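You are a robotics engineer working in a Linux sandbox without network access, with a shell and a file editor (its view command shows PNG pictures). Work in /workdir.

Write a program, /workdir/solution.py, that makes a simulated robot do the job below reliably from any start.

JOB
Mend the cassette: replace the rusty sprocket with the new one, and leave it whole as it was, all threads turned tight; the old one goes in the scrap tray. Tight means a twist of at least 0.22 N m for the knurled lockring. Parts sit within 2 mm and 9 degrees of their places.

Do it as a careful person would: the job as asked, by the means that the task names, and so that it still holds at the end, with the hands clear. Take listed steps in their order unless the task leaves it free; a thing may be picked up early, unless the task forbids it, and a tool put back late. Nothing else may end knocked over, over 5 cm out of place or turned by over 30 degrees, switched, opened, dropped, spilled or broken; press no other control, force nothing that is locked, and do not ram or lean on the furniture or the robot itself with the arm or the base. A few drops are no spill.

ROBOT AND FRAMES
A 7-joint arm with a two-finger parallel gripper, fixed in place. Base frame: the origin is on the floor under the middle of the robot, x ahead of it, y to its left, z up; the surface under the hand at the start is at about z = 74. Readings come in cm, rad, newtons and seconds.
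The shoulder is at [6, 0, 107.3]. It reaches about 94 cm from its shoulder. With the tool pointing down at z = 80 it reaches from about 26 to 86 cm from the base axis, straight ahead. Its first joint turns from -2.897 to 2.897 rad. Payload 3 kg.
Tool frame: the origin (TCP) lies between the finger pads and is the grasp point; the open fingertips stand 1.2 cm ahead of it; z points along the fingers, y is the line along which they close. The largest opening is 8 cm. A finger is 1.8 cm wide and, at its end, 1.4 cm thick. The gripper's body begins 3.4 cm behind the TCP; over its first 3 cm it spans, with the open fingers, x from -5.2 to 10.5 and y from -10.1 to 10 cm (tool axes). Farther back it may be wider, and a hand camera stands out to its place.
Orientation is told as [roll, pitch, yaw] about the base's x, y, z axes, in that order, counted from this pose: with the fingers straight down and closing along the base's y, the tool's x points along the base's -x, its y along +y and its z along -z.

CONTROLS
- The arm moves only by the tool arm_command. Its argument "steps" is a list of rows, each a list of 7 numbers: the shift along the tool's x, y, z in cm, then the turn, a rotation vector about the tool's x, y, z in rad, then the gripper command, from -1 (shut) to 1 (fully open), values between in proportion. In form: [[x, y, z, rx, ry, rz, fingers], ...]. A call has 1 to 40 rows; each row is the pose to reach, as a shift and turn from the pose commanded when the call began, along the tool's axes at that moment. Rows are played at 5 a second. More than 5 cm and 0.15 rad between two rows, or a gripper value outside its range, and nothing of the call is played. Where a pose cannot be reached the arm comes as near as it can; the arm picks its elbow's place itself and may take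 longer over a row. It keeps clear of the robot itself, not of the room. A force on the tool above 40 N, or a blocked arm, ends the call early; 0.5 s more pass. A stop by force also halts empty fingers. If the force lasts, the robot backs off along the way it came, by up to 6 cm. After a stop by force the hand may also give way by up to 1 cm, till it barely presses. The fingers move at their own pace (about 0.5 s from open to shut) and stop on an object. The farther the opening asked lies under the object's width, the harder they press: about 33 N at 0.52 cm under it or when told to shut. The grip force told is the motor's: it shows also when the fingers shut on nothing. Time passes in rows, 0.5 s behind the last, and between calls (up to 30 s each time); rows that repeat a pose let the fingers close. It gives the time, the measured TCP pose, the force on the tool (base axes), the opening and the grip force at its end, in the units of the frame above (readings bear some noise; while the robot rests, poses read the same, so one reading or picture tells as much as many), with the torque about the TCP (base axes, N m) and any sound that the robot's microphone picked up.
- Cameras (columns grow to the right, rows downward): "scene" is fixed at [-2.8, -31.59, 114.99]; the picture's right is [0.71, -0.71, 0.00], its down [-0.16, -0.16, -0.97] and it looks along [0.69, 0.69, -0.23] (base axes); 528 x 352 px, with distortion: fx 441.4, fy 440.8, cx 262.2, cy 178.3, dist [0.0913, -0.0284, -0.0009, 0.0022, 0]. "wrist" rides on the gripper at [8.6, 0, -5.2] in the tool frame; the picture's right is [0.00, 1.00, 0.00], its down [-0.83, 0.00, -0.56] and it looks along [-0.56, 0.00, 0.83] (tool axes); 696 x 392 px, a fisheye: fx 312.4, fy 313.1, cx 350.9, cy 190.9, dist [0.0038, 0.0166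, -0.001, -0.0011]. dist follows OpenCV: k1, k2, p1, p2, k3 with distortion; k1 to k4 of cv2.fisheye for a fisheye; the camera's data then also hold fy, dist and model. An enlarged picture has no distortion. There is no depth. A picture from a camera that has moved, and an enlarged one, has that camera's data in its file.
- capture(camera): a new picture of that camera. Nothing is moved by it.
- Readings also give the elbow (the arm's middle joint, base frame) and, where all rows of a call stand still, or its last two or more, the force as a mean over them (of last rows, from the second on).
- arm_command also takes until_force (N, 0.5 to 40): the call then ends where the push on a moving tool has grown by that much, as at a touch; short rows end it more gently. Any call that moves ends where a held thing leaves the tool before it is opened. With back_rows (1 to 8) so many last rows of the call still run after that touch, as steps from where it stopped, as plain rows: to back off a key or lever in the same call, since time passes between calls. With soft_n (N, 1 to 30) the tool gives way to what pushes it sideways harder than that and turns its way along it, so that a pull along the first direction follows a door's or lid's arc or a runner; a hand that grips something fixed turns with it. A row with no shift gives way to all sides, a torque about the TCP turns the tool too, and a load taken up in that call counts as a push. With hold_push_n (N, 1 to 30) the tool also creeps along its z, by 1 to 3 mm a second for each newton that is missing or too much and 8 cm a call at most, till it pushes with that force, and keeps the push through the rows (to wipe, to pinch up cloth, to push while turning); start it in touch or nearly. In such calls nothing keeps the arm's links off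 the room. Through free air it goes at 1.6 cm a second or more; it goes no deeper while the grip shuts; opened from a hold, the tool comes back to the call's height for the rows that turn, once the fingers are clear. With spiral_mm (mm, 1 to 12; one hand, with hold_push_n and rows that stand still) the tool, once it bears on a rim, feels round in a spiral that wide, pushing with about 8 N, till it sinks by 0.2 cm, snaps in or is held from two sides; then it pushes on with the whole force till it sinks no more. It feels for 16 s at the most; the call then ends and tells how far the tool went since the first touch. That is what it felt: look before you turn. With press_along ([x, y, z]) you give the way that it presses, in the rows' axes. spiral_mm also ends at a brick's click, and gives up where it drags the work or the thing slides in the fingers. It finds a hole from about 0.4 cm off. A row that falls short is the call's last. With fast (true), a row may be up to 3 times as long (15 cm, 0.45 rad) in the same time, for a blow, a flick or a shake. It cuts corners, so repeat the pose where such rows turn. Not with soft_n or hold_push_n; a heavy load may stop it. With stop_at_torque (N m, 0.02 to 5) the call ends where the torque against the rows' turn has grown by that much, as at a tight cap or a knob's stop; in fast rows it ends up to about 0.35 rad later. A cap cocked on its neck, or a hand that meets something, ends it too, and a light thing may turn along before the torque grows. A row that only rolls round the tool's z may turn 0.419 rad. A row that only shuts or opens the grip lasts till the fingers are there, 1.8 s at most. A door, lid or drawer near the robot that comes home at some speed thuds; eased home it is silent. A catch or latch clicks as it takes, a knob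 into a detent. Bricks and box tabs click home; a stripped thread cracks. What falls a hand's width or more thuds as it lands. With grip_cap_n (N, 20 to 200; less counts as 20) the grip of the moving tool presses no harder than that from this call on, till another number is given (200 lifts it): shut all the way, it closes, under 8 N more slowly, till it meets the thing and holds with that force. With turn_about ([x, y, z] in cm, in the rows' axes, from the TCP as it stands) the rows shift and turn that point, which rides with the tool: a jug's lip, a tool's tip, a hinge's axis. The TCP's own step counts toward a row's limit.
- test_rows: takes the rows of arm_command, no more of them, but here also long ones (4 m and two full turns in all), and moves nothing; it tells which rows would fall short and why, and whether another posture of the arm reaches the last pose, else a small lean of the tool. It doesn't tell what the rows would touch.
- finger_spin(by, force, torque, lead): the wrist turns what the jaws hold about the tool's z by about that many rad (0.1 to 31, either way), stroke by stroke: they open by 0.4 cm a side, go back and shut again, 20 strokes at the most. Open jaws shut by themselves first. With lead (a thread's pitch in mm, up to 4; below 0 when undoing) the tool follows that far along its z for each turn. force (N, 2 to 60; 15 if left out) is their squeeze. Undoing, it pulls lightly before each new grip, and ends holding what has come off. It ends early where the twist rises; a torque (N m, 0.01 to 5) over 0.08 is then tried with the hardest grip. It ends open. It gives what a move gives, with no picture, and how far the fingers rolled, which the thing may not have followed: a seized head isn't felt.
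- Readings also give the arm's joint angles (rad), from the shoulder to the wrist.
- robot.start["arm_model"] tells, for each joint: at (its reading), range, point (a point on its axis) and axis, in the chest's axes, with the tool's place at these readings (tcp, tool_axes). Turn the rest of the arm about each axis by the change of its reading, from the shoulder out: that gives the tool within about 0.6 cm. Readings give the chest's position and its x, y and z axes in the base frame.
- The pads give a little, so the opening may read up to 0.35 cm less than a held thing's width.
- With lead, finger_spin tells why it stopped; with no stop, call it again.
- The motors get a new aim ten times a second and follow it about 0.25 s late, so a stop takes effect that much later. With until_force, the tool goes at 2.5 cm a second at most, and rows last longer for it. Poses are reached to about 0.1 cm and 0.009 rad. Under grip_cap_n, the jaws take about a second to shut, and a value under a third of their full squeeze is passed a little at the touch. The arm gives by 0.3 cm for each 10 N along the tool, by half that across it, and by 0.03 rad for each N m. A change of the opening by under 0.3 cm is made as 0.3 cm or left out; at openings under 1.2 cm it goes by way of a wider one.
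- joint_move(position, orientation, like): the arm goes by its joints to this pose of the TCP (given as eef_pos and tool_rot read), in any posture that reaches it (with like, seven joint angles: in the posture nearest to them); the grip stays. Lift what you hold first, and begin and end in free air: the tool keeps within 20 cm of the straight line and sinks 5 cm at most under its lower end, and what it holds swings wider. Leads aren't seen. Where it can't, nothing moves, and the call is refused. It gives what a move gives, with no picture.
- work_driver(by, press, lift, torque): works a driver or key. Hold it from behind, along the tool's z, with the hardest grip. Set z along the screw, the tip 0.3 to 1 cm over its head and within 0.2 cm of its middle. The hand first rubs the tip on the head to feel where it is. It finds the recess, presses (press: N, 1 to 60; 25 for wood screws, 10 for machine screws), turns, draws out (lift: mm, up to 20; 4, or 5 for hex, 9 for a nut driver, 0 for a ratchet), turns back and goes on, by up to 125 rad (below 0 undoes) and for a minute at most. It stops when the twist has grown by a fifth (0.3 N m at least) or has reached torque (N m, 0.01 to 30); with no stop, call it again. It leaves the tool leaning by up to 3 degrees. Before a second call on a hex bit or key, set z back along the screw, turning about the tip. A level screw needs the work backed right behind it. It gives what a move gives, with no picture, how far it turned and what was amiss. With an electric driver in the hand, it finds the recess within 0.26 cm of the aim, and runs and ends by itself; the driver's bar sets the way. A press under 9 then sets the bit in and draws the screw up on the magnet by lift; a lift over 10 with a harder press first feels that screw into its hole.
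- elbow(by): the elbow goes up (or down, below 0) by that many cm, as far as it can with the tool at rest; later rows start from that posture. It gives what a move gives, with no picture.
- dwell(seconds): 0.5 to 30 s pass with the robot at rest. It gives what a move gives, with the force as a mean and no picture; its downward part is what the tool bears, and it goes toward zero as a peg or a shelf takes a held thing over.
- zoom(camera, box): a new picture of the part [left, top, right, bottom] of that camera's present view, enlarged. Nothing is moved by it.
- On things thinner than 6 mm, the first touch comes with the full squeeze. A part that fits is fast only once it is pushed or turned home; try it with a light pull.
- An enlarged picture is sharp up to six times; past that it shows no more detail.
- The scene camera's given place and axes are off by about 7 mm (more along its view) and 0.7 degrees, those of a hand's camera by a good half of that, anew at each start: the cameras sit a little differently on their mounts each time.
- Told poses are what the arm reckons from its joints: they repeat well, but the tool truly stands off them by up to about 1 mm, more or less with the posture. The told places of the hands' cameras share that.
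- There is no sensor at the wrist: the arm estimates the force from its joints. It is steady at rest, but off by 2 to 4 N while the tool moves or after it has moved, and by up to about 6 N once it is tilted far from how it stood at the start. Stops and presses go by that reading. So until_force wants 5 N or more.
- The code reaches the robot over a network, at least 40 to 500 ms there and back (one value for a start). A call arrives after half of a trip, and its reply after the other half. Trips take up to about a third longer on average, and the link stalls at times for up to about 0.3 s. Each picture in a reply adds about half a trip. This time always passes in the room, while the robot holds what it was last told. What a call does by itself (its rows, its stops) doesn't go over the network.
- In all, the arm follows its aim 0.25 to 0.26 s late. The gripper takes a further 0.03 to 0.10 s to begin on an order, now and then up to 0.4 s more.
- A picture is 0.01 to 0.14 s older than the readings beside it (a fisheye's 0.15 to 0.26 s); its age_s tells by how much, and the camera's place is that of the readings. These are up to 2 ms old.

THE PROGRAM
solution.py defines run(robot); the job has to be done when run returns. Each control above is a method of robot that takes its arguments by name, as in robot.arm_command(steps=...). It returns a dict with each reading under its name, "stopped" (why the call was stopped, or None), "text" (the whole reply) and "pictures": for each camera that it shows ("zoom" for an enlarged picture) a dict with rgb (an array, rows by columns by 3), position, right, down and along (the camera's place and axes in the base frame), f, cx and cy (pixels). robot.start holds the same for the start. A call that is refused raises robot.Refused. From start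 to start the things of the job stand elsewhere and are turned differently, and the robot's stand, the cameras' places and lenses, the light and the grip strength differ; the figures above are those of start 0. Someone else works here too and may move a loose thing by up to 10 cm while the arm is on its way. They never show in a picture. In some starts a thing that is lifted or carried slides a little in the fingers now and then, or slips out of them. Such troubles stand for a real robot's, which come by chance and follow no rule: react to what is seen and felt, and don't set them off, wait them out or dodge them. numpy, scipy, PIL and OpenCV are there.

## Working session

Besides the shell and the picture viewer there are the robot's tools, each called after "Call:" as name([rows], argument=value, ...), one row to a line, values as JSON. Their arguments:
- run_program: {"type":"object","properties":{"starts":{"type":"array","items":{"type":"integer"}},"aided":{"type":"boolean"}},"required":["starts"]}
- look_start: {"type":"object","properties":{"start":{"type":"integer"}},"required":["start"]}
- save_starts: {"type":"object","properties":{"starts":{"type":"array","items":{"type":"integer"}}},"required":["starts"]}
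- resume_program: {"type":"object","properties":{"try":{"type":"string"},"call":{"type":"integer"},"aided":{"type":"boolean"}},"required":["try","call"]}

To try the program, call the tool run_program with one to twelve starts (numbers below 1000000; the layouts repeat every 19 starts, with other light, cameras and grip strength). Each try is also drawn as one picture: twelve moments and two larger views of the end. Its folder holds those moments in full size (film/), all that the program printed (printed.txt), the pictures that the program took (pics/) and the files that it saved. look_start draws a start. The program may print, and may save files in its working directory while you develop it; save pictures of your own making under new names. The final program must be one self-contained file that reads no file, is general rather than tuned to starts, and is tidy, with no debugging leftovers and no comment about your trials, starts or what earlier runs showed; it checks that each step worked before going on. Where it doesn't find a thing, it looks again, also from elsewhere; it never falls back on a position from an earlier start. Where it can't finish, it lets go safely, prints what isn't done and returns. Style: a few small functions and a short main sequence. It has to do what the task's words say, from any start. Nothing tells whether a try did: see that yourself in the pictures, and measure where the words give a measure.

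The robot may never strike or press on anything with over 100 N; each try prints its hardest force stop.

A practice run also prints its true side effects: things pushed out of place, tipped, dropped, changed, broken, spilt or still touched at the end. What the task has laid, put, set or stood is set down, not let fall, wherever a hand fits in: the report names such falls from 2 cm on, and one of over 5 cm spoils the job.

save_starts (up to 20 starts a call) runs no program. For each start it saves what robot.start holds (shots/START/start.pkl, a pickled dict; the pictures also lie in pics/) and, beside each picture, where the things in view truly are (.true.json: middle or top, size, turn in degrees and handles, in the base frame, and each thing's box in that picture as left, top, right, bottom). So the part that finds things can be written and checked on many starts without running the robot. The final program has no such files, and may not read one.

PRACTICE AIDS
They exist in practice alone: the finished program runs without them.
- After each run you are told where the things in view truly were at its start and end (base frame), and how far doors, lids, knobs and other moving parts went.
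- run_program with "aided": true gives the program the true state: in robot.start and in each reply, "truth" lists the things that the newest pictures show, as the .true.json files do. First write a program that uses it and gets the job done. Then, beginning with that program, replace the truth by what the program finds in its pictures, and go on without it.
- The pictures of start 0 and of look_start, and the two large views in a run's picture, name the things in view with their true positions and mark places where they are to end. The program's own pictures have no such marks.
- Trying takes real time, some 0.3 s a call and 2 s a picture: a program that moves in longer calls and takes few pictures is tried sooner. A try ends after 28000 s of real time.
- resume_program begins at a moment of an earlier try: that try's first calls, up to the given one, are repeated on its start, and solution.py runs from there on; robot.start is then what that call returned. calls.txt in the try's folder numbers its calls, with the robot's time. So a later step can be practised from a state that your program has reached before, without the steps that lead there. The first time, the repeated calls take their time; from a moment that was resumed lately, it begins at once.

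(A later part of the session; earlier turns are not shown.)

View /workdir/all_wrist.png

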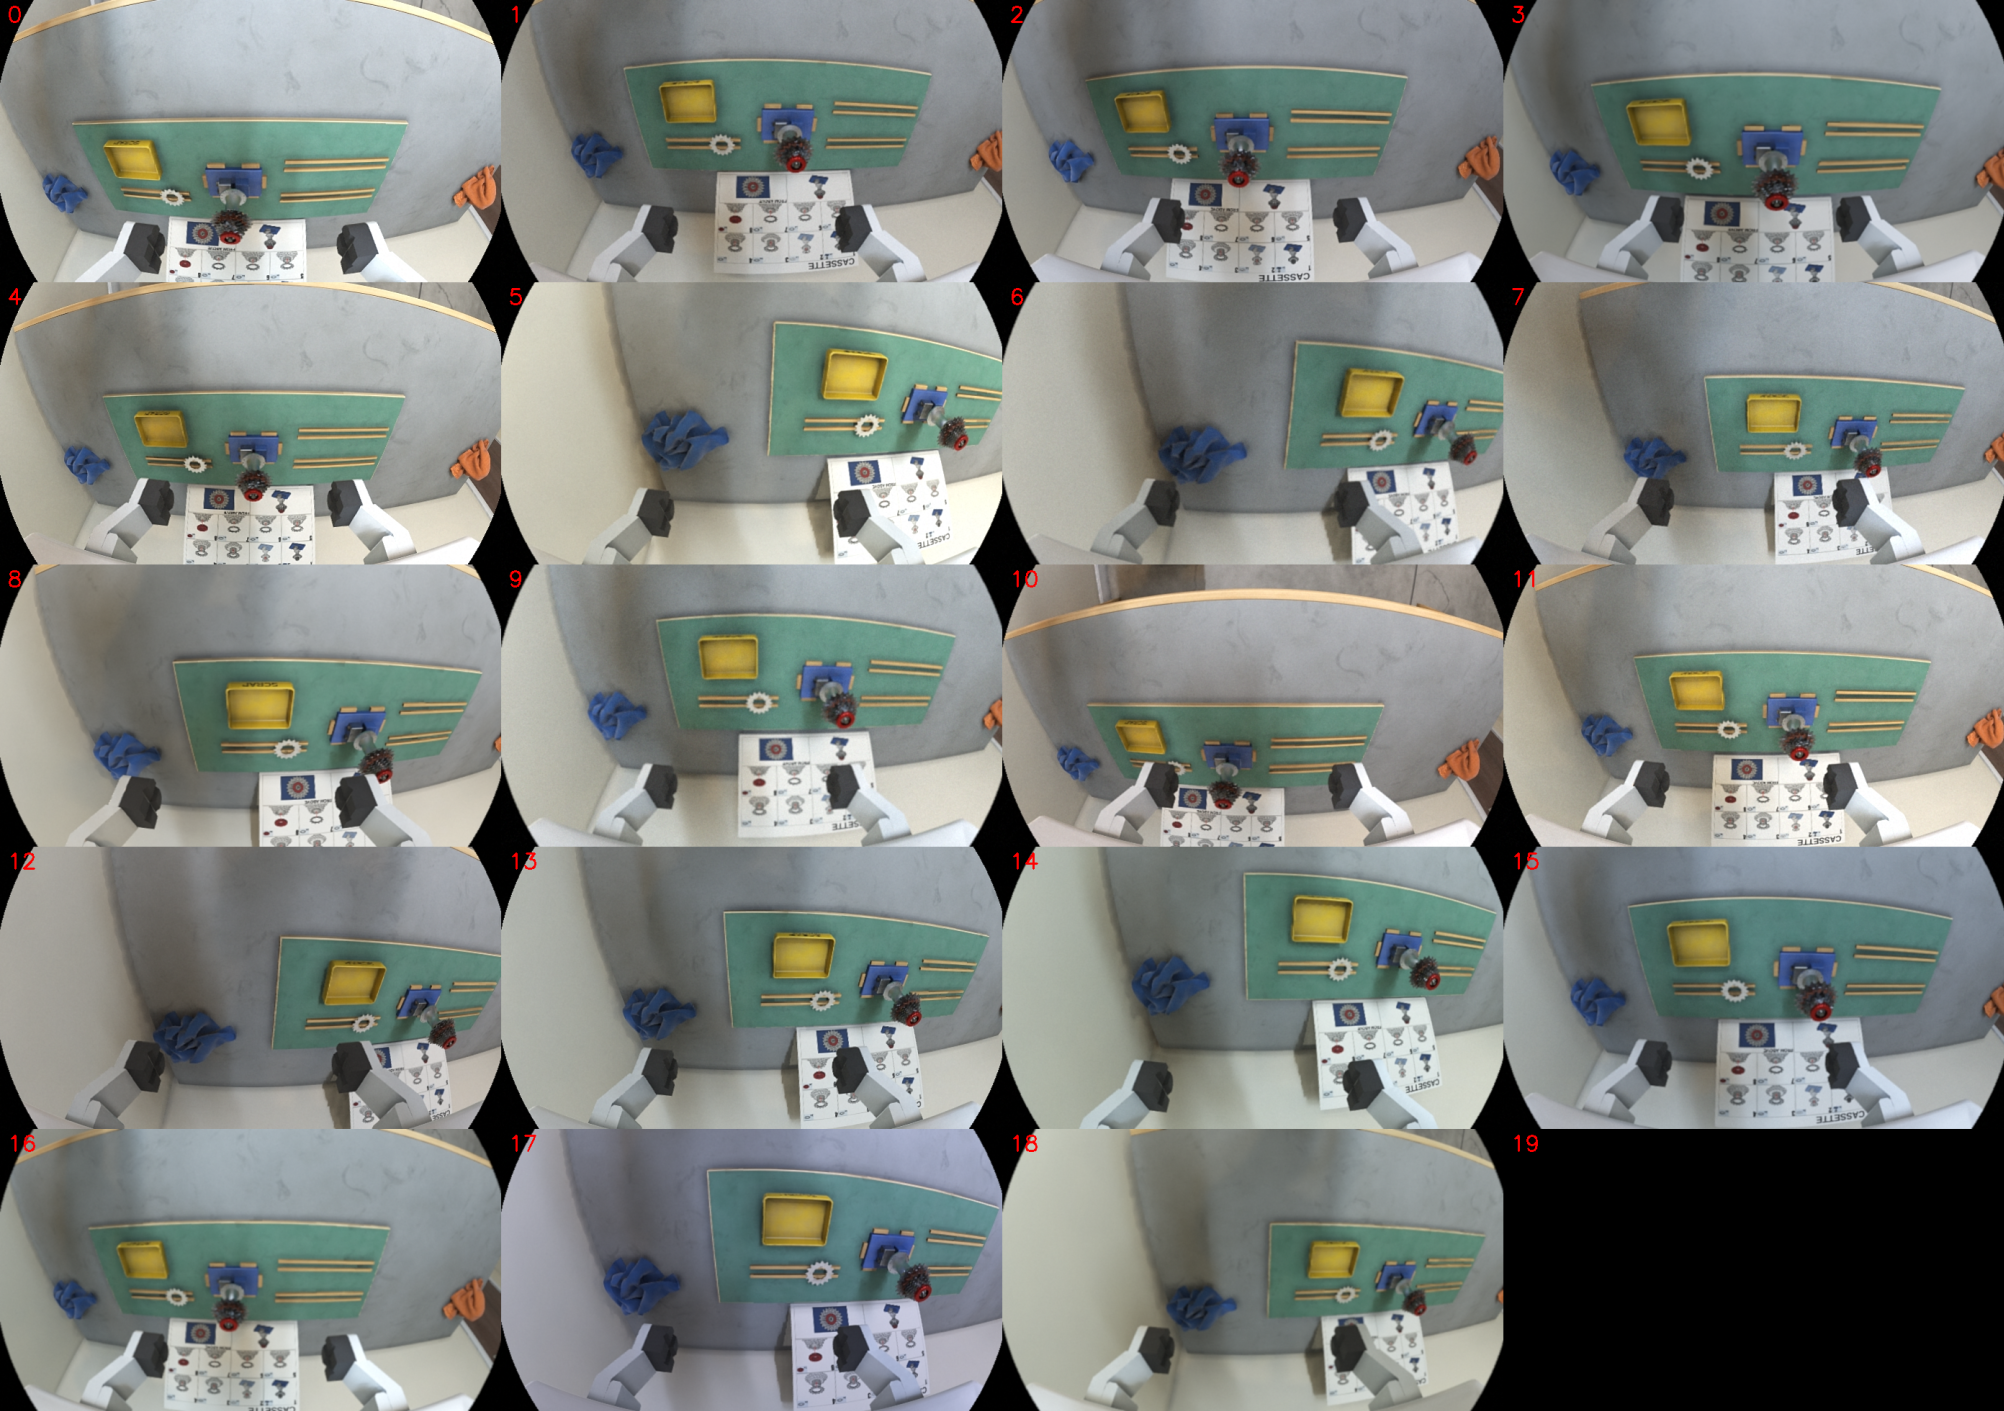

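View /workdir/all_scene.png

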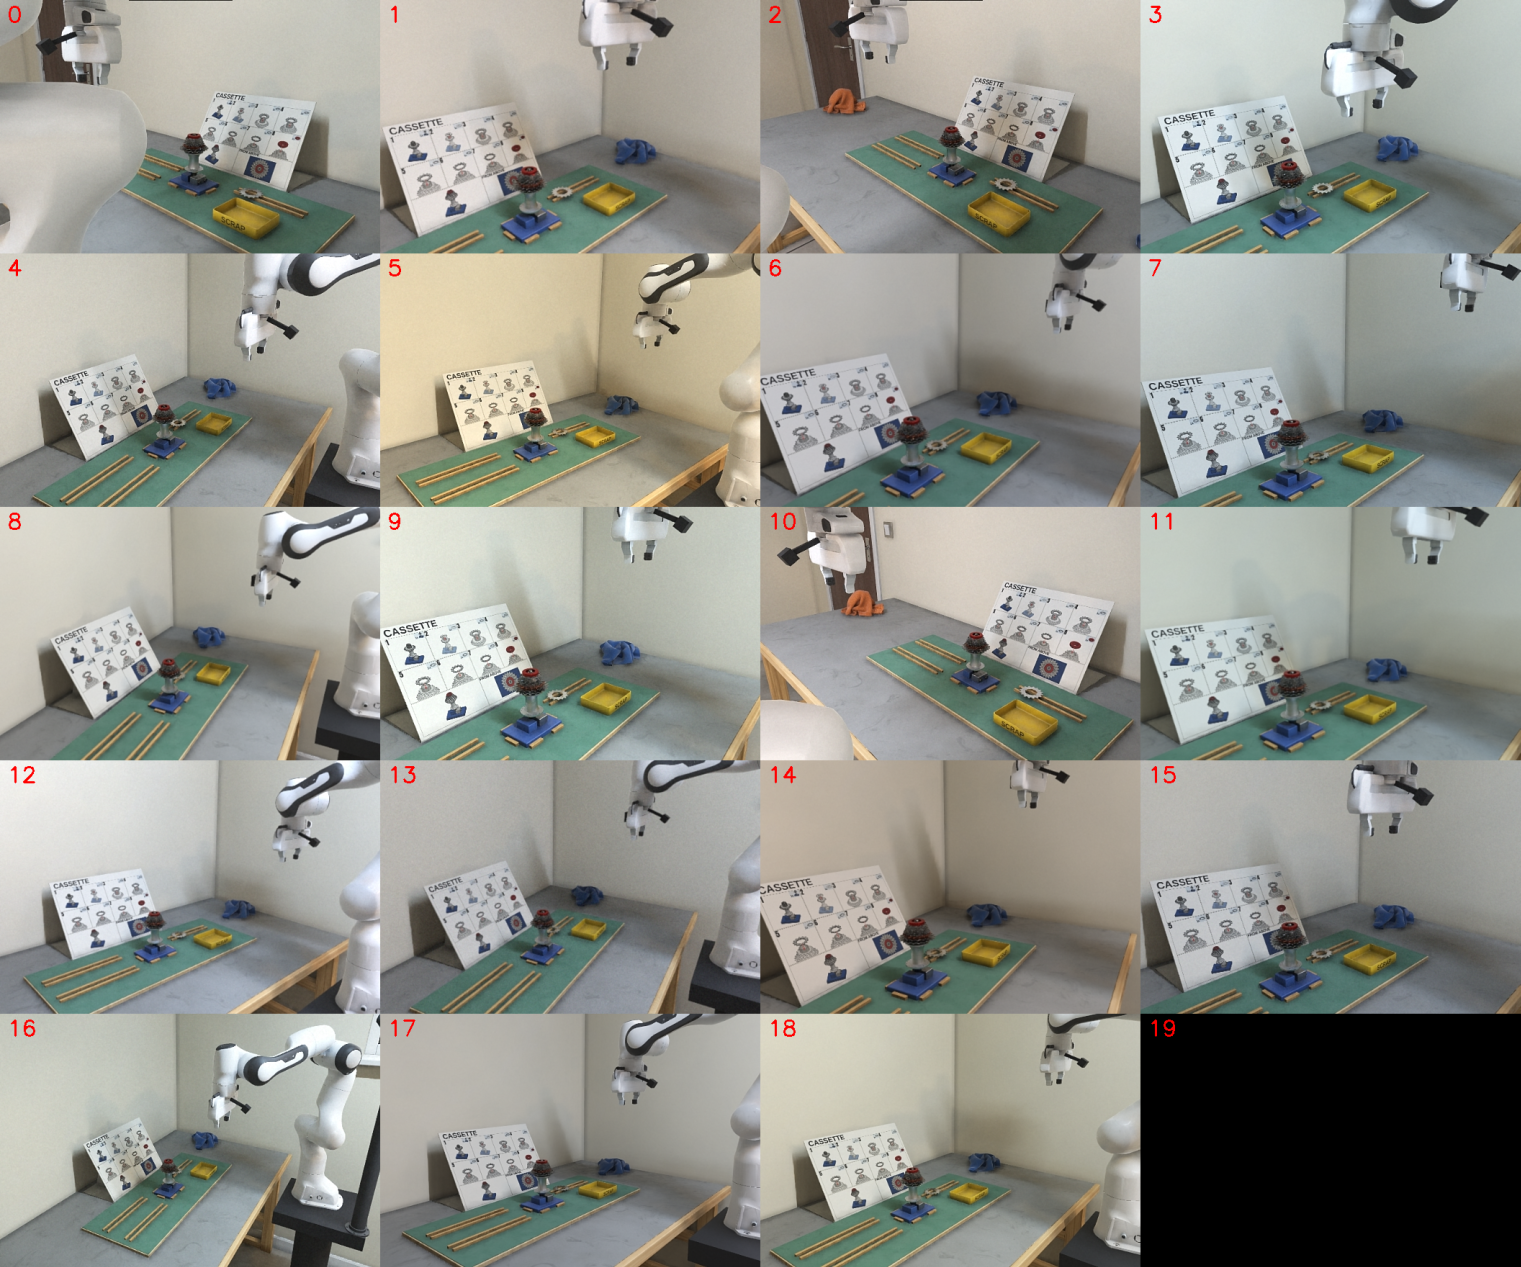

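```bash
mkdir -p /workdir/dev && cd /workdir && cat > dev/base.py <<'EOF'
import numpy as np, cv2, pickle
from scipy.spatial.transform import Rotation as Rot
R0 = np.diag([-1.0, 1.0, -1.0])
def rmat(rpy): return Rot.from_euler('xyz', rpy).as_matrix() @ R0
class Arm:
    def __init__(s, robot):
        s.r = robot; s.last = robot.start
        s.p = np.array(robot.start['eef_pos'], float); s.R = rmat(robot.start['tool_rot']); s.g = 1.0; s.n = 0
    def show(s, tag):
        o = s.last
        print(tag, 't', o['time_s'], o['eef_pos'], o['tool_rot'], 'F', o['wrist_force'], 'T', o['torque'], 'op', o['opening'], o['gripper_force'], o['stopped'])
    def go(s, p=None, rpy=None, w=None, step=4.0, hold=0, tag='go', **kw):
        p = s.p if p is None else np.array(p, float); R = s.R if rpy is None else rmat(rpy)
        if w is not None: s.g = w / 4 - 1
        d = s.R.T @ (p - s.p); rv = Rot.from_matrix(s.R.T @ R).as_rotvec()
        n = int(max(1, np.ceil(np.linalg.norm(d) / step), np.ceil(np.linalg.norm(rv) / 0.14)))
        rows = [[*(d * k / n), *(rv * k / n), s.g] for k in range(1, n + 1)]
        rows += [rows[-1]] * hold
        s.last = s.r.arm_command(steps=[[float(v) for v in r] for r in rows], **kw)
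        s.p, s.R = p, R
        if s.last['stopped']: s.sync()
        s.show(tag)
        return s.last
    def sync(s):
        s.p = np.array(s.last['eef_pos'], float); s.R = rmat(s.last['tool_rot'])
    def save(s, o, name):
        pickle.dump(o, open(name + '.pkl', 'wb'))
    def zoom_at(s, P, half, name, cam='wrist'):
        o = s.r.capture(camera=cam); c = o['pictures'][cam]
        u, v = project(c, np.array([P], float))[0]
        h = half * c['f'] / np.linalg.norm(np.array(P) - c['position'])
        H, W = c['rgb'].shape[:2]
        box = [int(max(0, u - h)), int(max(0, v - h)), int(min(W, u + h)), int(min(H, v + h))]
        z = s.r.zoom(camera=cam, box=box)
        z['full'] = c; z['box'] = box; z['pose'] = (s.last['eef_pos'], s.last['tool_rot'])
        s.save(z, name)
        return z
def project(c, P):
    M = np.array([c['right'], c['down'], c['along']]); X = (P - c['position']) @ M.T
    K = np.array([[c['f'], 0, c['cx']], [0, c.get('fy', c['f']), c['cy']], [0, 0, 1]])
    if c.get('model') == 'fisheye':
        return cv2.fisheye.projectPoints(X[None], np.zeros(3), np.zeros(3), K, np.array(c['dist'], float))[0][0]
    return cv2.projectPoints(X, np.zeros(3), np.zeros(3), K, np.array(c.get('dist', np.zeros(5)), float))[0][:, 0]
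EOF
cat > dev/e1.py <<'EOF'
def run(robot):
    a = Arm(robot)
    hub = np.array([64.6, 31.4, 91.0]); new = np.array([70.6, 14.4, 76.6])
    z = a.zoom_at([86, 31, 88], 20, 'card_scene', 'scene')
    print(z['text']); print({k: (v if k != 'rgb' else v.shape) for k, v in z['pictures']['zoom'].items()}); print(z.keys())
    a.zoom_at([64.6, 31.4, 89], 5, 'hub_scene', 'scene')
    o = a.go([60, 31.4, 108], [0, -0.4, 0]); print(o['text']); print(o.keys(), o['pictures'].keys())
    a.zoom_at([87, 31, 88], 20, 'card')
    a.zoom_at([89, 22, 92], 9, 'card1')
    a.zoom_at([89, 40, 92], 9, 'card2')
    a.go([64.6, 31.4, 98], [0, 0, 0])
    z = a.zoom_at(hub, 4.5, 'hub1'); print(z['text']); print({k: (v if k != 'rgb' else v.shape) for k, v in z['pictures']['zoom'].items()})
    a.go([70, 31.4, 96], [0, 0.4, 0])
    a.zoom_at(hub, 4.5, 'hub2')
    a.go([55, 31.4, 98], [0, 0, 0])
    a.go([55, 31.4, 90], [0, -0.5, 0])
    a.zoom_at(hub - [0, 0, 1.5], 4.5, 'hub3')
    a.go([55, 31.4, 98], [0, 0, 0])
    a.go([68, 12, 98], [0, 0, 0])
    a.go([72, 13, 83], [0, 0.2, 0])
    a.zoom_at(new, 4.5, 'new1')
EOF
cat dev/base.py dev/e1.py > solution.py
```

```text
(no output)
```

Call:
run_program(starts=[3], aided=true)

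```text
start 3: the program ran to its end; ended at 13 s after 26 calls; force stops 0; side effects: none; picture: runs/003_start3/film.png
truly, at the start (base frame, cm): new sprocket middle [70.6, 14.4, 76.4], turned -90.0 degrees; fifteen tooth sprocket middle [64.6, 31.4, 88.9], turned -90.0 degrees; fourteen tooth sprocket middle [64.6, 31.4, 89.4], turned -90.0 degrees; thirteen tooth sprocket middle [64.6, 31.4, 89.8], turned -90.0 degrees; twelve tooth sprocket middle [64.6, 31.4, 90.3], turned -90.0 degrees; eleven tooth sprocket middle [64.6, 31.4, 90.8], turned -90.0 degrees; knurled lockring middle [64.6, 31.4, 91.2], turned -90.0 degrees; rusty sprocket middle [64.6, 31.4, 88.4], turned -90.0 degrees; scrap tray top [57.6, 7.4, 75.8], turned 90.0 degrees; rear hub in its axle vice middle [64.6, 31.4, 83.7], turned -90.0 degrees; cassette work board middle [64.6, 31.4, 75.1], turned -90.0 degrees; scrap tray middle [57.6, 7.4, 76.8], turned -90.0 degrees
truly, at the end (base frame, cm): new sprocket middle [70.6, 14.4, 76.4], turned -90.0 degrees; fifteen tooth sprocket middle [64.6, 31.4, 88.9], turned -90.0 degrees; fourteen tooth sprocket middle [64.6, 31.4, 89.4], turned -90.0 degrees; thirteen tooth sprocket middle [64.6, 31.4, 89.8], turned -90.0 degrees; twelve tooth sprocket middle [64.6, 31.4, 90.3], turned -90.0 degrees; eleven tooth sprocket middle [64.6, 31.4, 90.8], turned -90.0 degrees; knurled lockring middle [64.6, 31.4, 91.2], turned -90.0 degrees; rusty sprocket middle [64.6, 31.4, 88.4], turned -90.0 degrees; scrap tray top [57.6, 7.4, 75.8], turned 90.0 degrees; scrap tray middle [57.6, 7.4, 76.8], turned -90.0 degrees; rear hub in its axle vice middle [64.6, 31.4, 83.7], turned -90.0 degrees; cassette work board middle [64.6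, 31.4, 75.1], turned -90.0 degrees; cassette leaflet middle [93.0, 28.6, 87.3], turned -91.0 degrees
1.95 times; it has an f, cx and cy of its own
{'position': array([  1.81,  77.25, 125.79]), 'right': array([-0.6997, -0.7144,  0.    ]), 'down': array([-0.2144,  0.21  , -0.9539]), 'along': array([ 0.6815, -0.6675, -0.3001]), 'f': 914.8, 'cx': 500.4, 'cy': 102.0, 'age_s': 0.116, 'rgb': (354, 528, 3)}
dict_keys(['stopped', 'text', '1.95 times; it has an f, cx and cy of its own', 'truth', 'pictures', 'full', 'box', 'pose'])
go t 1.9 [60.0, 31.42, 108.05] [0.003, -0.396, -0.005] F [-1.1, 1.2, 0.3] T [-0.18, -0.06, 0.01] op 8.0 0.1 None
time_s: 1.9
eef_pos: [60.0, 31.42, 108.05]
tool_rot: [0.003, -0.396, -0.005]
wrist_force: [-1.1, 1.2, 0.3]
torque: [-0.18, -0.06, 0.01]
opening: 8.0
gripper_force: 0.1
joint angles: [0.531, 0.075, 0.03, 2.058, -0.326, 0.695, 0.784]
elbow: [15.02, 5.6, 138.2]
joints allow a turn about the tool's z of: [1.222, -4.363]
chest position: [-0.01, -0.02, 107.3]
chest axes: [[1.0, 0.0, 0.0001], [0.0, 1.0, 0.0001], [-0.0001, -0.0001, 1.0]]
dict_keys(['stopped', 'text', 'time_s', 'eef_pos', 'tool_rot', 'wrist_force', 'torque', 'opening', 'gripper_force', 'joint angles', 'elbow', "joints allow a turn about the tool's z of", 'chest position', 'chest axes', 'truth', 'pictures']) dict_keys([])
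go t 3.6 [64.57, 31.38, 98.17] [0.007, 0.0, 0.0] F [0.3, -0.5, 3.2] T [-0.07, -0.01, -0.05] op 8.0 0.0 None
3.49 times; it has an f, cx and cy of its own
{'position': array([ 56.01,  31.39, 103.14]), 'right': array([8.0e-04, 1.0e+00, 4.4e-03]), 'down': array([ 0.8282, -0.0031,  0.5605]), 'along': array([ 0.5605,  0.0032, -0.8282]), 'f': 1090.9, 'cx': 353.2, 'cy': 329.8, 'age_s': 0.24, 'rgb': (696, 696, 3)}
go t 5.2 [69.98, 31.36, 95.98] [-0.004, 0.398, -0.005] F [0.6, -0.3, -0.6] T [0.02, -0.01, 0.01] op 8.0 0.0 None
go t 7.0 [54.96, 31.33, 97.94] [0.005, -0.005, 0.002] F [-2.0, -0.3, 2.4] T [0.12, -0.2, -0.04] op 8.0 0.0 None
go t 8.3 [55.03, 31.37, 90.02] [0.003, -0.504, -0.004] F [-2.3, 1.7, 1.2] T [-0.26, -0.04, 0.0] op 8.0 0.1 None
go t 10.1 [54.97, 31.34, 98.0] [0.0, -0.004, 0.002] F [1.6, 1.2, 0.9] T [-0.13, 0.18, -0.02] op 8.0 0.0 None
go t 11.9 [68.01, 12.0, 98.04] [0.004, -0.002, 0.002] F [0.8, 2.0, -0.5] T [-0.3, 0.02, 0.02] op 8.0 0.1 None
go t 13.2 [72.01, 13.07, 83.01] [-0.002, 0.201, 0.002] F [0.3, -0.1, 1.8] T [0.01, -0.13, -0.03] op 8.0 0.1 None
```

```bash
cd /workdir && ls runs/003_start3 runs/003_start3/pics; cat runs/003_start3/calls.txt | cut -c1-150 | head -8; python3 -c "
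import pickle,cv2,numpy as np
def L(n): return pickle.load(open(f'runs/003_start3/{n}.pkl','rb'))['pictures']['zoom']['rgb'][...,::-1]
for n in ['card','card1','card2','hub1','hub2','hub3','new1','hub_scene','card_scene']: print(n,L(n).shape)
r=lambda m: cv2.resize(m,(int(m.shape[1]*696/m.shape[0]),696))
cv2.imwrite('v1.png',np.hstack([r(L(n))[::-1,::-1] for n in ['card','card2','card1']]))
cv2.imwrite('v2.png',np.vstack([np.hstack([cv2.resize(L(n),(696,696)) for n in p]) for p in [['hub1','hub2'],['hub3','new1']]]))
"
```

```text
runs/003_start3:
calls.txt
card.pkl
card1.pkl
card2.pkl
card_scene.pkl
film
film.png
hub1.pkl
hub2.pkl
hub3.pkl
hub_scene.pkl
new1.pkl
pics
printed.txt
solution.py

runs/003_start3/pics:
000_scene.json
000_scene.png
000_wrist.json
000_wrist.png
001_scene.json
001_scene.png
002_zoom.json
002_zoom.png
003_scene.json
003_scene.png
004_zoom.json
004_zoom.png
006_wrist.json
006_wrist.png
007_zoom.json
007_zoom.png
008_wrist.json
008_wrist.png
009_zoom.json
009_zoom.png
010_wrist.json
010_wrist.png
011_zoom.json
011_zoom.png
013_wrist.json
013_wrist.png
014_zoom.json
014_zoom.png
016_wrist.json
016_wrist.png
018_zoom.json
018_zoom.png
021_wrist.json
021_wrist.png
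022_zoom.json
022_zoom.png
027_wrist.json
027_wrist.png
028_zoom.json
028_zoom.png
1 0.1 s capture
2 0.1 s zoom
3 0.2 s capture
4 0.3 s zoom
5 1.9 s arm_command
6 2.0 s capture
7 2.1 s zoom
8 2.2 s capture
card (696, 696, 3)
card1 (696, 696, 3)
card2 (696, 696, 3)
hub1 (696, 696, 3)
hub2 (696, 696, 3)
hub3 (696, 696, 3)
new1 (696, 696, 3)
hub_scene (354, 528, 3)
card_scene (354, 528, 3)
```

View /workdir/v1.png

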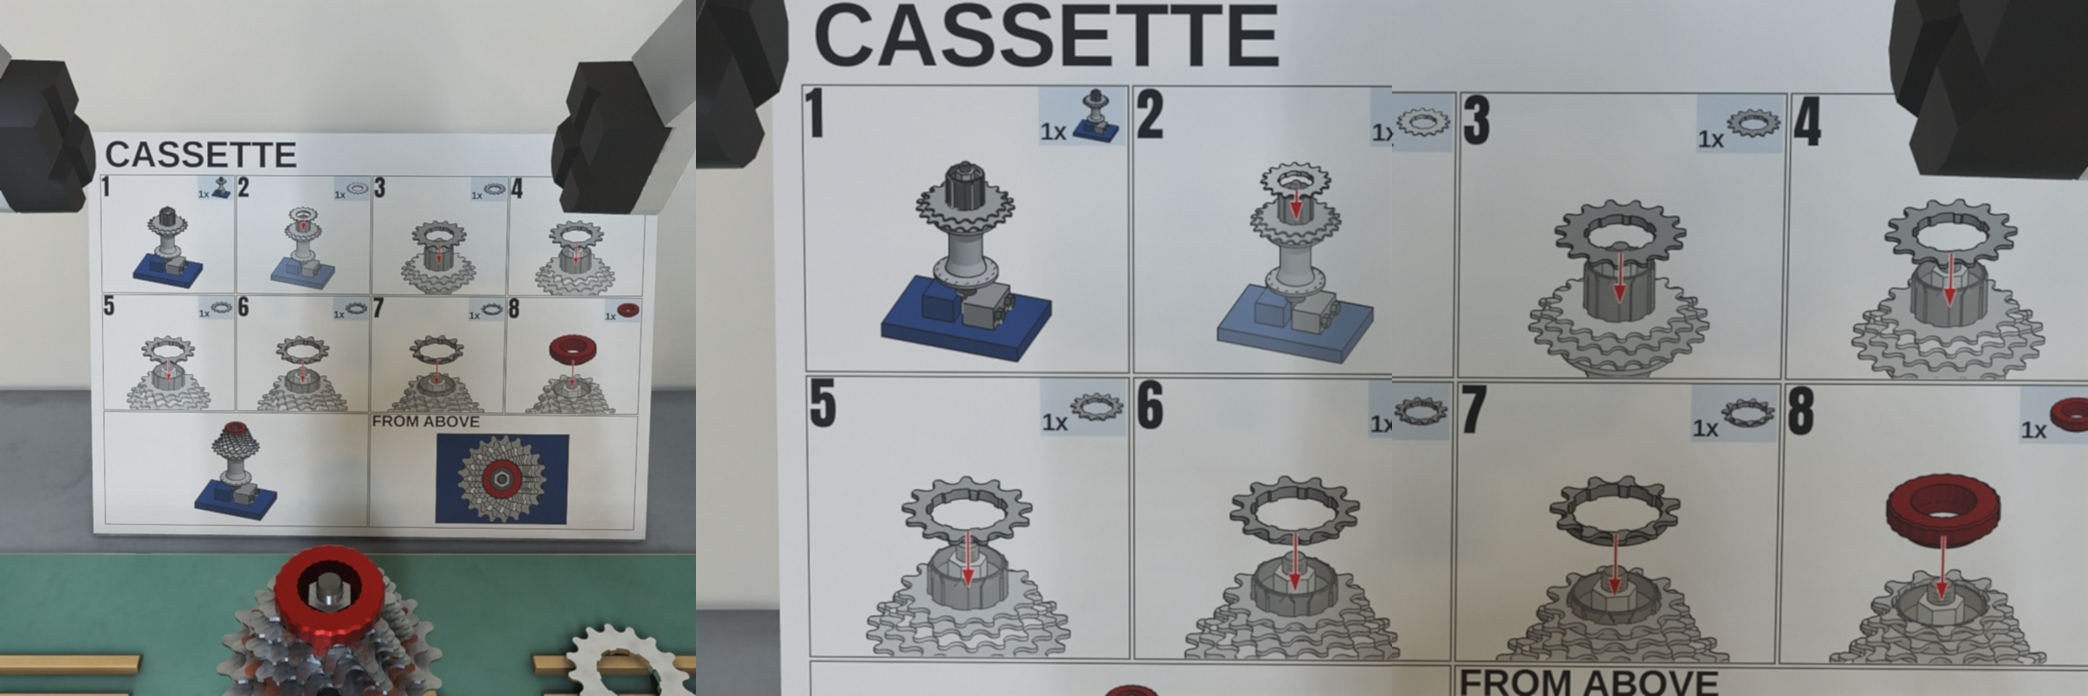

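View /workdir/v2.png

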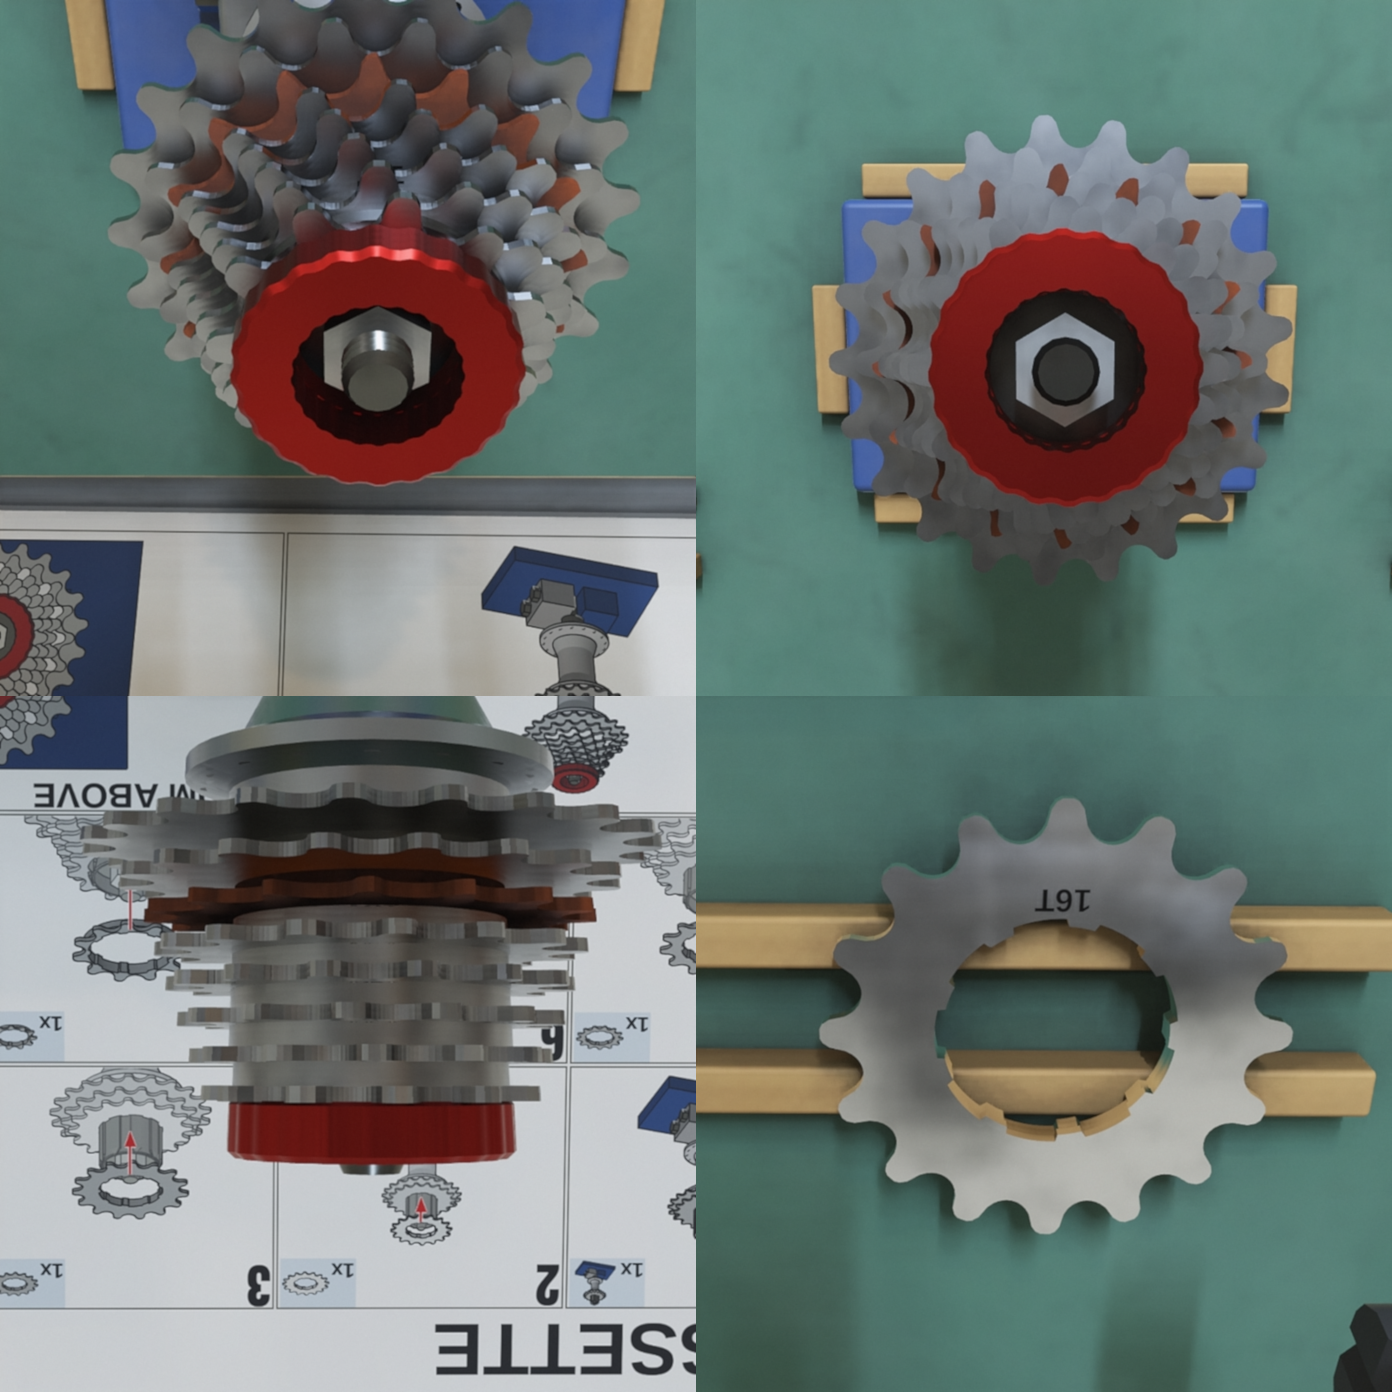

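```bash
cd /workdir && cat >> dev/base.py <<'EOF'
def truth(o, keys=('sprocket', 'lockring', 'hub')):
    for t in o.get('truth', []):
        if any(k in t['name'] for k in keys): print('    ', t['name'], t.get('centre'), t.get('yaw'), t.get('tilt'), t.get('foot_top_z'))
def brief(o):
    print('\n'.join(l for l in o['text'].split('\n') if not l.startswith(('chest', 'elbow'))))
EOF
cat > dev/e2.py <<'EOF'
def run(robot):
    a = Arm(robot)
    hub = np.array([64.6, 31.4, 91.0])
    a.go([64.6, 31.4, 97], [0, 0, 0], w=5.2, hold=2)
    a.go([64.6, 31.4, 92.35], step=1, hold=3)
    z = a.zoom_at(hub + [0,0,1], 4, 's1', 'scene'); print(z['truth'])
    a.zoom_at(hub, 4, 'w1')
    a.go(w=3.5, hold=3)
    a.zoom_at(hub + [0,0,1], 4, 's2', 'scene')
    a.zoom_at(hub, 4, 'w2')
    for i in range(6):
        o = robot.finger_spin(by=-6.3, force=40, lead=-1.0); a.last = o
        brief(o); truth(robot.capture(camera='wrist'), ('lockring', 'hub', 'eleven'))
        if o['opening'] < 4.2: break
    a.sync(); a.g = 3.5/4-1
    a.zoom_at(hub, 4, 'w3')
    a.go(a.p + [0, 0, 3], step=0.5, hold=2)
    truth(a.zoom_at(hub + [0, 0, 2], 5, 'w4'))
    a.zoom_at(hub + [0,0,2], 5, 's4', 'scene')
EOF
cat dev/base.py dev/e2.py > solution.py
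cat > dev/mont.py <<'EOF'
import sys,pickle,cv2,numpy as np,glob
d=sys.argv[1]; cols=int(sys.argv[2]); sz=int(sys.argv[3]); names=sys.argv[4:]
ims=[]
for n in names:
    if n.endswith('.png') or n.endswith('.jpg'): m=cv2.imread(f'{d}/{n}')
    else: m=pickle.load(open(f'{d}/{n}.pkl','rb'))['pictures']['zoom']['rgb'][...,::-1]
    k=sz/max(m.shape[:2]); m=cv2.resize(m,None,fx=k,fy=k,interpolation=cv2.INTER_AREA if k<1 else cv2.INTER_CUBIC)
    c=np.zeros((sz,sz,3),np.uint8); c[:m.shape[0],:m.shape[1]]=m[:sz,:sz]; cv2.putText(c,n,(5,20),0,0.6,(0,255,255),2); ims.append(c)
while len(ims)%cols: ims.append(ims[0]*0)
cv2.imwrite('/workdir/v1.png',np.vstack([np.hstack(ims[i:i+cols]) for i in range(0,len(ims),cols)]))
EOF
```

```text
(no output)
```

Call:
run_program(starts=[3], aided=true)

```text
start 3: the program ran to its end; ended at 119 s after 26 calls; force stops 0; side effects: lockring is still touched; picture: runs/004_start3/film.png
truly, at the start (base frame, cm): new sprocket middle [70.6, 14.4, 76.4], turned -90.0 degrees; fifteen tooth sprocket middle [64.6, 31.4, 88.9], turned -90.0 degrees; fourteen tooth sprocket middle [64.6, 31.4, 89.4], turned -90.0 degrees; thirteen tooth sprocket middle [64.6, 31.4, 89.8], turned -90.0 degrees; twelve tooth sprocket middle [64.6, 31.4, 90.3], turned -90.0 degrees; eleven tooth sprocket middle [64.6, 31.4, 90.8], turned -90.0 degrees; knurled lockring middle [64.6, 31.4, 91.2], turned -90.0 degrees; rusty sprocket middle [64.6, 31.4, 88.4], turned -90.0 degrees; scrap tray top [57.6, 7.4, 75.8], turned 90.0 degrees; rear hub in its axle vice middle [64.6, 31.4, 83.7], turned -90.0 degrees; cassette work board middle [64.6, 31.4, 75.1], turned -90.0 degrees; scrap tray middle [57.6, 7.4, 76.8], turned -90.0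 degrees
truly, at the end (base frame, cm): new sprocket middle [70.6, 14.4, 76.4], turned -90.0 degrees; fifteen tooth sprocket middle [64.6, 31.4, 88.9], turned -90.0 degrees; fourteen tooth sprocket middle [64.6, 31.4, 89.4], turned -90.0 degrees; thirteen tooth sprocket middle [64.6, 31.4, 89.9], turned -90.0 degrees; twelve tooth sprocket middle [64.6, 31.4, 90.3], turned -90.0 degrees; eleven tooth sprocket middle [64.6, 31.4, 90.8], turned -90.0 degrees; knurled lockring middle [64.6, 31.4, 95.0], turned 154.0 degrees; rusty sprocket middle [64.6, 31.4, 88.4], turned -90.0 degrees; scrap tray top [57.6, 7.4, 75.8], turned 90.0 degrees; rear hub in its axle vice middle [64.6, 31.4, 83.7], turned -90.0 degrees; cassette work board middle [64.6, 31.4, 75.1], turned -90.0 degrees; cassette leaflet middle [93.0, 28.6, 87.3], turned -91.0 degrees; scrap tray middle [57.6, 7.4, 76.8], turned -90.0 degrees
.552, 1.737, -0.361, 0.925, -2.45]
fingers rolled: -6.301
strokes: 3
     eleven tooth sprocket [64.6, 31.4, 90.8] -90.0 0 [90.6, 91.1]
     knurled lockring [64.6, 31.4, 91.3] -89.0 0 [90.7, 91.8]
     rear hub in its axle vice [64.6, 31.4, 83.7] -90.0 0 [75.4, 91.9]
time_s: 63.9
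eef_pos: [64.52, 31.43, 92.7]
tool_rot: [-0.012, 0.004, -3.105]
wrist_force: [-0.1, -0.7, 0.8]
mean force: [-0.11, -0.65, 0.65]
torque: [0.08, -0.12, -0.02]
opening: 5.87
gripper_force: 0.0
joint angles: [-0.017, 0.585, 0.586, 1.737, -0.38, 0.929, -2.457]
fingers rolled: -6.301
strokes: 3
     eleven tooth sprocket [64.6, 31.4, 90.8] -90.0 0 [90.6, 91.1]
     knurled lockring [64.6, 31.4, 91.4] -88.0 0 [90.8, 91.9]
     rear hub in its axle vice [64.6, 31.4, 83.7] -90.0 0 [75.4, 91.9]
time_s: 97.3
eef_pos: [64.48, 31.42, 92.85]
tool_rot: [-0.009, 0.009, -3.08]
wrist_force: [1.4, -0.2, -0.3]
mean force: [1.4, -0.2, -0.34]
torque: [-0.05, 0.15, -0.05]
opening: 5.87
gripper_force: 0.2
joint angles: [-0.031, 0.585, 0.604, 1.742, -0.398, 0.929, -2.47]
fingers rolled: -6.301
strokes: 3
     eleven tooth sprocket [64.6, 31.4, 90.8] -90.0 0 [90.6, 91.1]
     knurled lockring [64.6, 31.4, 91.5] -86.0 0 [90.9, 92.1]
     rear hub in its axle vice [64.6, 31.4, 83.7] -90.0 0 [75.4, 91.9]
time_s: 115.5
eef_pos: [64.51, 31.5, 93.36]
tool_rot: [0.0, 0.017, -2.037]
wrist_force: [-0.3, 0.9, 0.8]
torque: [-0.16, -0.05, -0.1]
opening: 3.85
gripper_force: 36.2
joint angles: [-0.183, 0.653, 0.794, 1.728, -0.538, 0.977, -3.435]
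fingers rolled: -4.189
strokes: 2
stopped: it has come off its thread and is still held
     eleven tooth sprocket [64.6, 31.4, 90.8] -90.0 0 [90.6, 91.1]
     knurled lockring [64.5, 31.4, 92.0] 154.0 0 [91.4, 92.6]
     rear hub in its axle vice [64.6, 31.4, 83.7] -90.0 0 [75.4, 91.9]
go t 118.1 [64.55, 31.45, 96.41] [0.0, 0.017, -2.037] F [1.0, 0.9, -0.5] T [-0.17, 0.03, 0.01] op 3.89 22.4 None
     new sprocket [70.6, 14.4, 76.4] -90.0 0 [76.2, 76.7]
     fifteen tooth sprocket [64.6, 31.4, 88.9] -90.0 0 [88.7, 89.1]
     fourteen tooth sprocket [64.6, 31.4, 89.4] -90.0 0 [89.1, 89.6]
     thirteen tooth sprocket [64.6, 31.4, 89.9] -90.0 0 [89.6, 90.1]
     twelve tooth sprocket [64.6, 31.4, 90.3] -90.0 0 [90.1, 90.6]
     eleven tooth sprocket [64.6, 31.4, 90.8] -90.0 0 [90.6, 91.1]
     knurled lockring [64.6, 31.4, 95.0] 154.0 0 [94.4, 95.6]
     rusty sprocket [64.6, 31.4, 88.4] -90.0 0 [88.2, 88.7]
     rear hub in its axle vice [64.6, 31.4, 83.7] -90.0 0 [75.4, 91.9]
```

```bash
cd /workdir; head -c 3500 runs/004_start3/printed.txt | cut -c1-260; python3 dev/mont.py runs/004_start3 4 480 s1 w1 s2 w2 w3 w4 s4
```

```text
go t 2.3 [64.64, 31.4, 96.96] [0.0, 0.002, -0.002] F [0.3, -0.8, -2.2] T [-0.04, -0.05, 0.04] op 5.21 0.1 None
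go t 4.5 [64.63, 31.42, 92.36] [0.0, 0.002, -0.002] F [-0.5, -0.7, 1.5] T [-0.04, 0.01, -0.09] op 5.21 0.1 None
[{'name': 'new sprocket', 'centre': [70.6, 14.4, 76.4], 'size': [6.7, 6.6, 0.5], 'yaw': -90.0, 'tilt': 0, 'foot_top_z': [76.2, 76.7]}, {'name': 'fifteen tooth sprocket', 'centre': [64.6, 31.4, 88.9], 'size': [6.3, 6.2, 0.5], 'yaw': -90.0, 'tilt': 0, 'foot_top_
go t 6.4 [64.63, 31.42, 92.36] [0.0, 0.002, -0.002] F [-0.6, -0.7, 1.6] T [-0.04, 0.01, -0.1] op 3.9 21.4 None
time_s: 30.9
eef_pos: [64.5, 31.45, 92.55]
tool_rot: [-0.005, 0.003, -3.121]
wrist_force: [0.2, -0.1, 0.9]
mean force: [0.28, -0.1, 0.91]
torque: [0.0, 0.0, 0.06]
opening: 5.96
gripper_force: 0.1
joint angles: [0.014, 0.578, 0.552, 1.737, -0.361, 0.925, -2.45]
fingers rolled: -6.301
strokes: 3
     eleven tooth sprocket [64.6, 31.4, 90.8] -90.0 0 [90.6, 91.1]
     knurled lockring [64.6, 31.4, 91.3] -89.0 0 [90.7, 91.8]
     rear hub in its axle vice [64.6, 31.4, 83.7] -90.0 0 [75.4, 91.9]
time_s: 63.9
eef_pos: [64.52, 31.43, 92.7]
tool_rot: [-0.012, 0.004, -3.105]
wrist_force: [-0.1, -0.7, 0.8]
mean force: [-0.11, -0.65, 0.65]
torque: [0.08, -0.12, -0.02]
opening: 5.87
gripper_force: 0.0
joint angles: [-0.017, 0.585, 0.586, 1.737, -0.38, 0.929, -2.457]
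fingers rolled: -6.301
strokes: 3
     eleven tooth sprocket [64.6, 31.4, 90.8] -90.0 0 [90.6, 91.1]
     knurled lockring [64.6, 31.4, 91.4] -88.0 0 [90.8, 91.9]
     rear hub in its axle vice [64.6, 31.4, 83.7] -90.0 0 [75.4, 91.9]
time_s: 97.3
eef_pos: [64.48, 31.42, 92.85]
tool_rot: [-0.009, 0.009, -3.08]
wrist_force: [1.4, -0.2, -0.3]
mean force: [1.4, -0.2, -0.34]
torque: [-0.05, 0.15, -0.05]
opening: 5.87
gripper_force: 0.2
joint angles: [-0.031, 0.585, 0.604, 1.742, -0.398, 0.929, -2.47]
fingers rolled: -6.301
strokes: 3
     eleven tooth sprocket [64.6, 31.4, 90.8] -90.0 0 [90.6, 91.1]
     knurled lockrin
```

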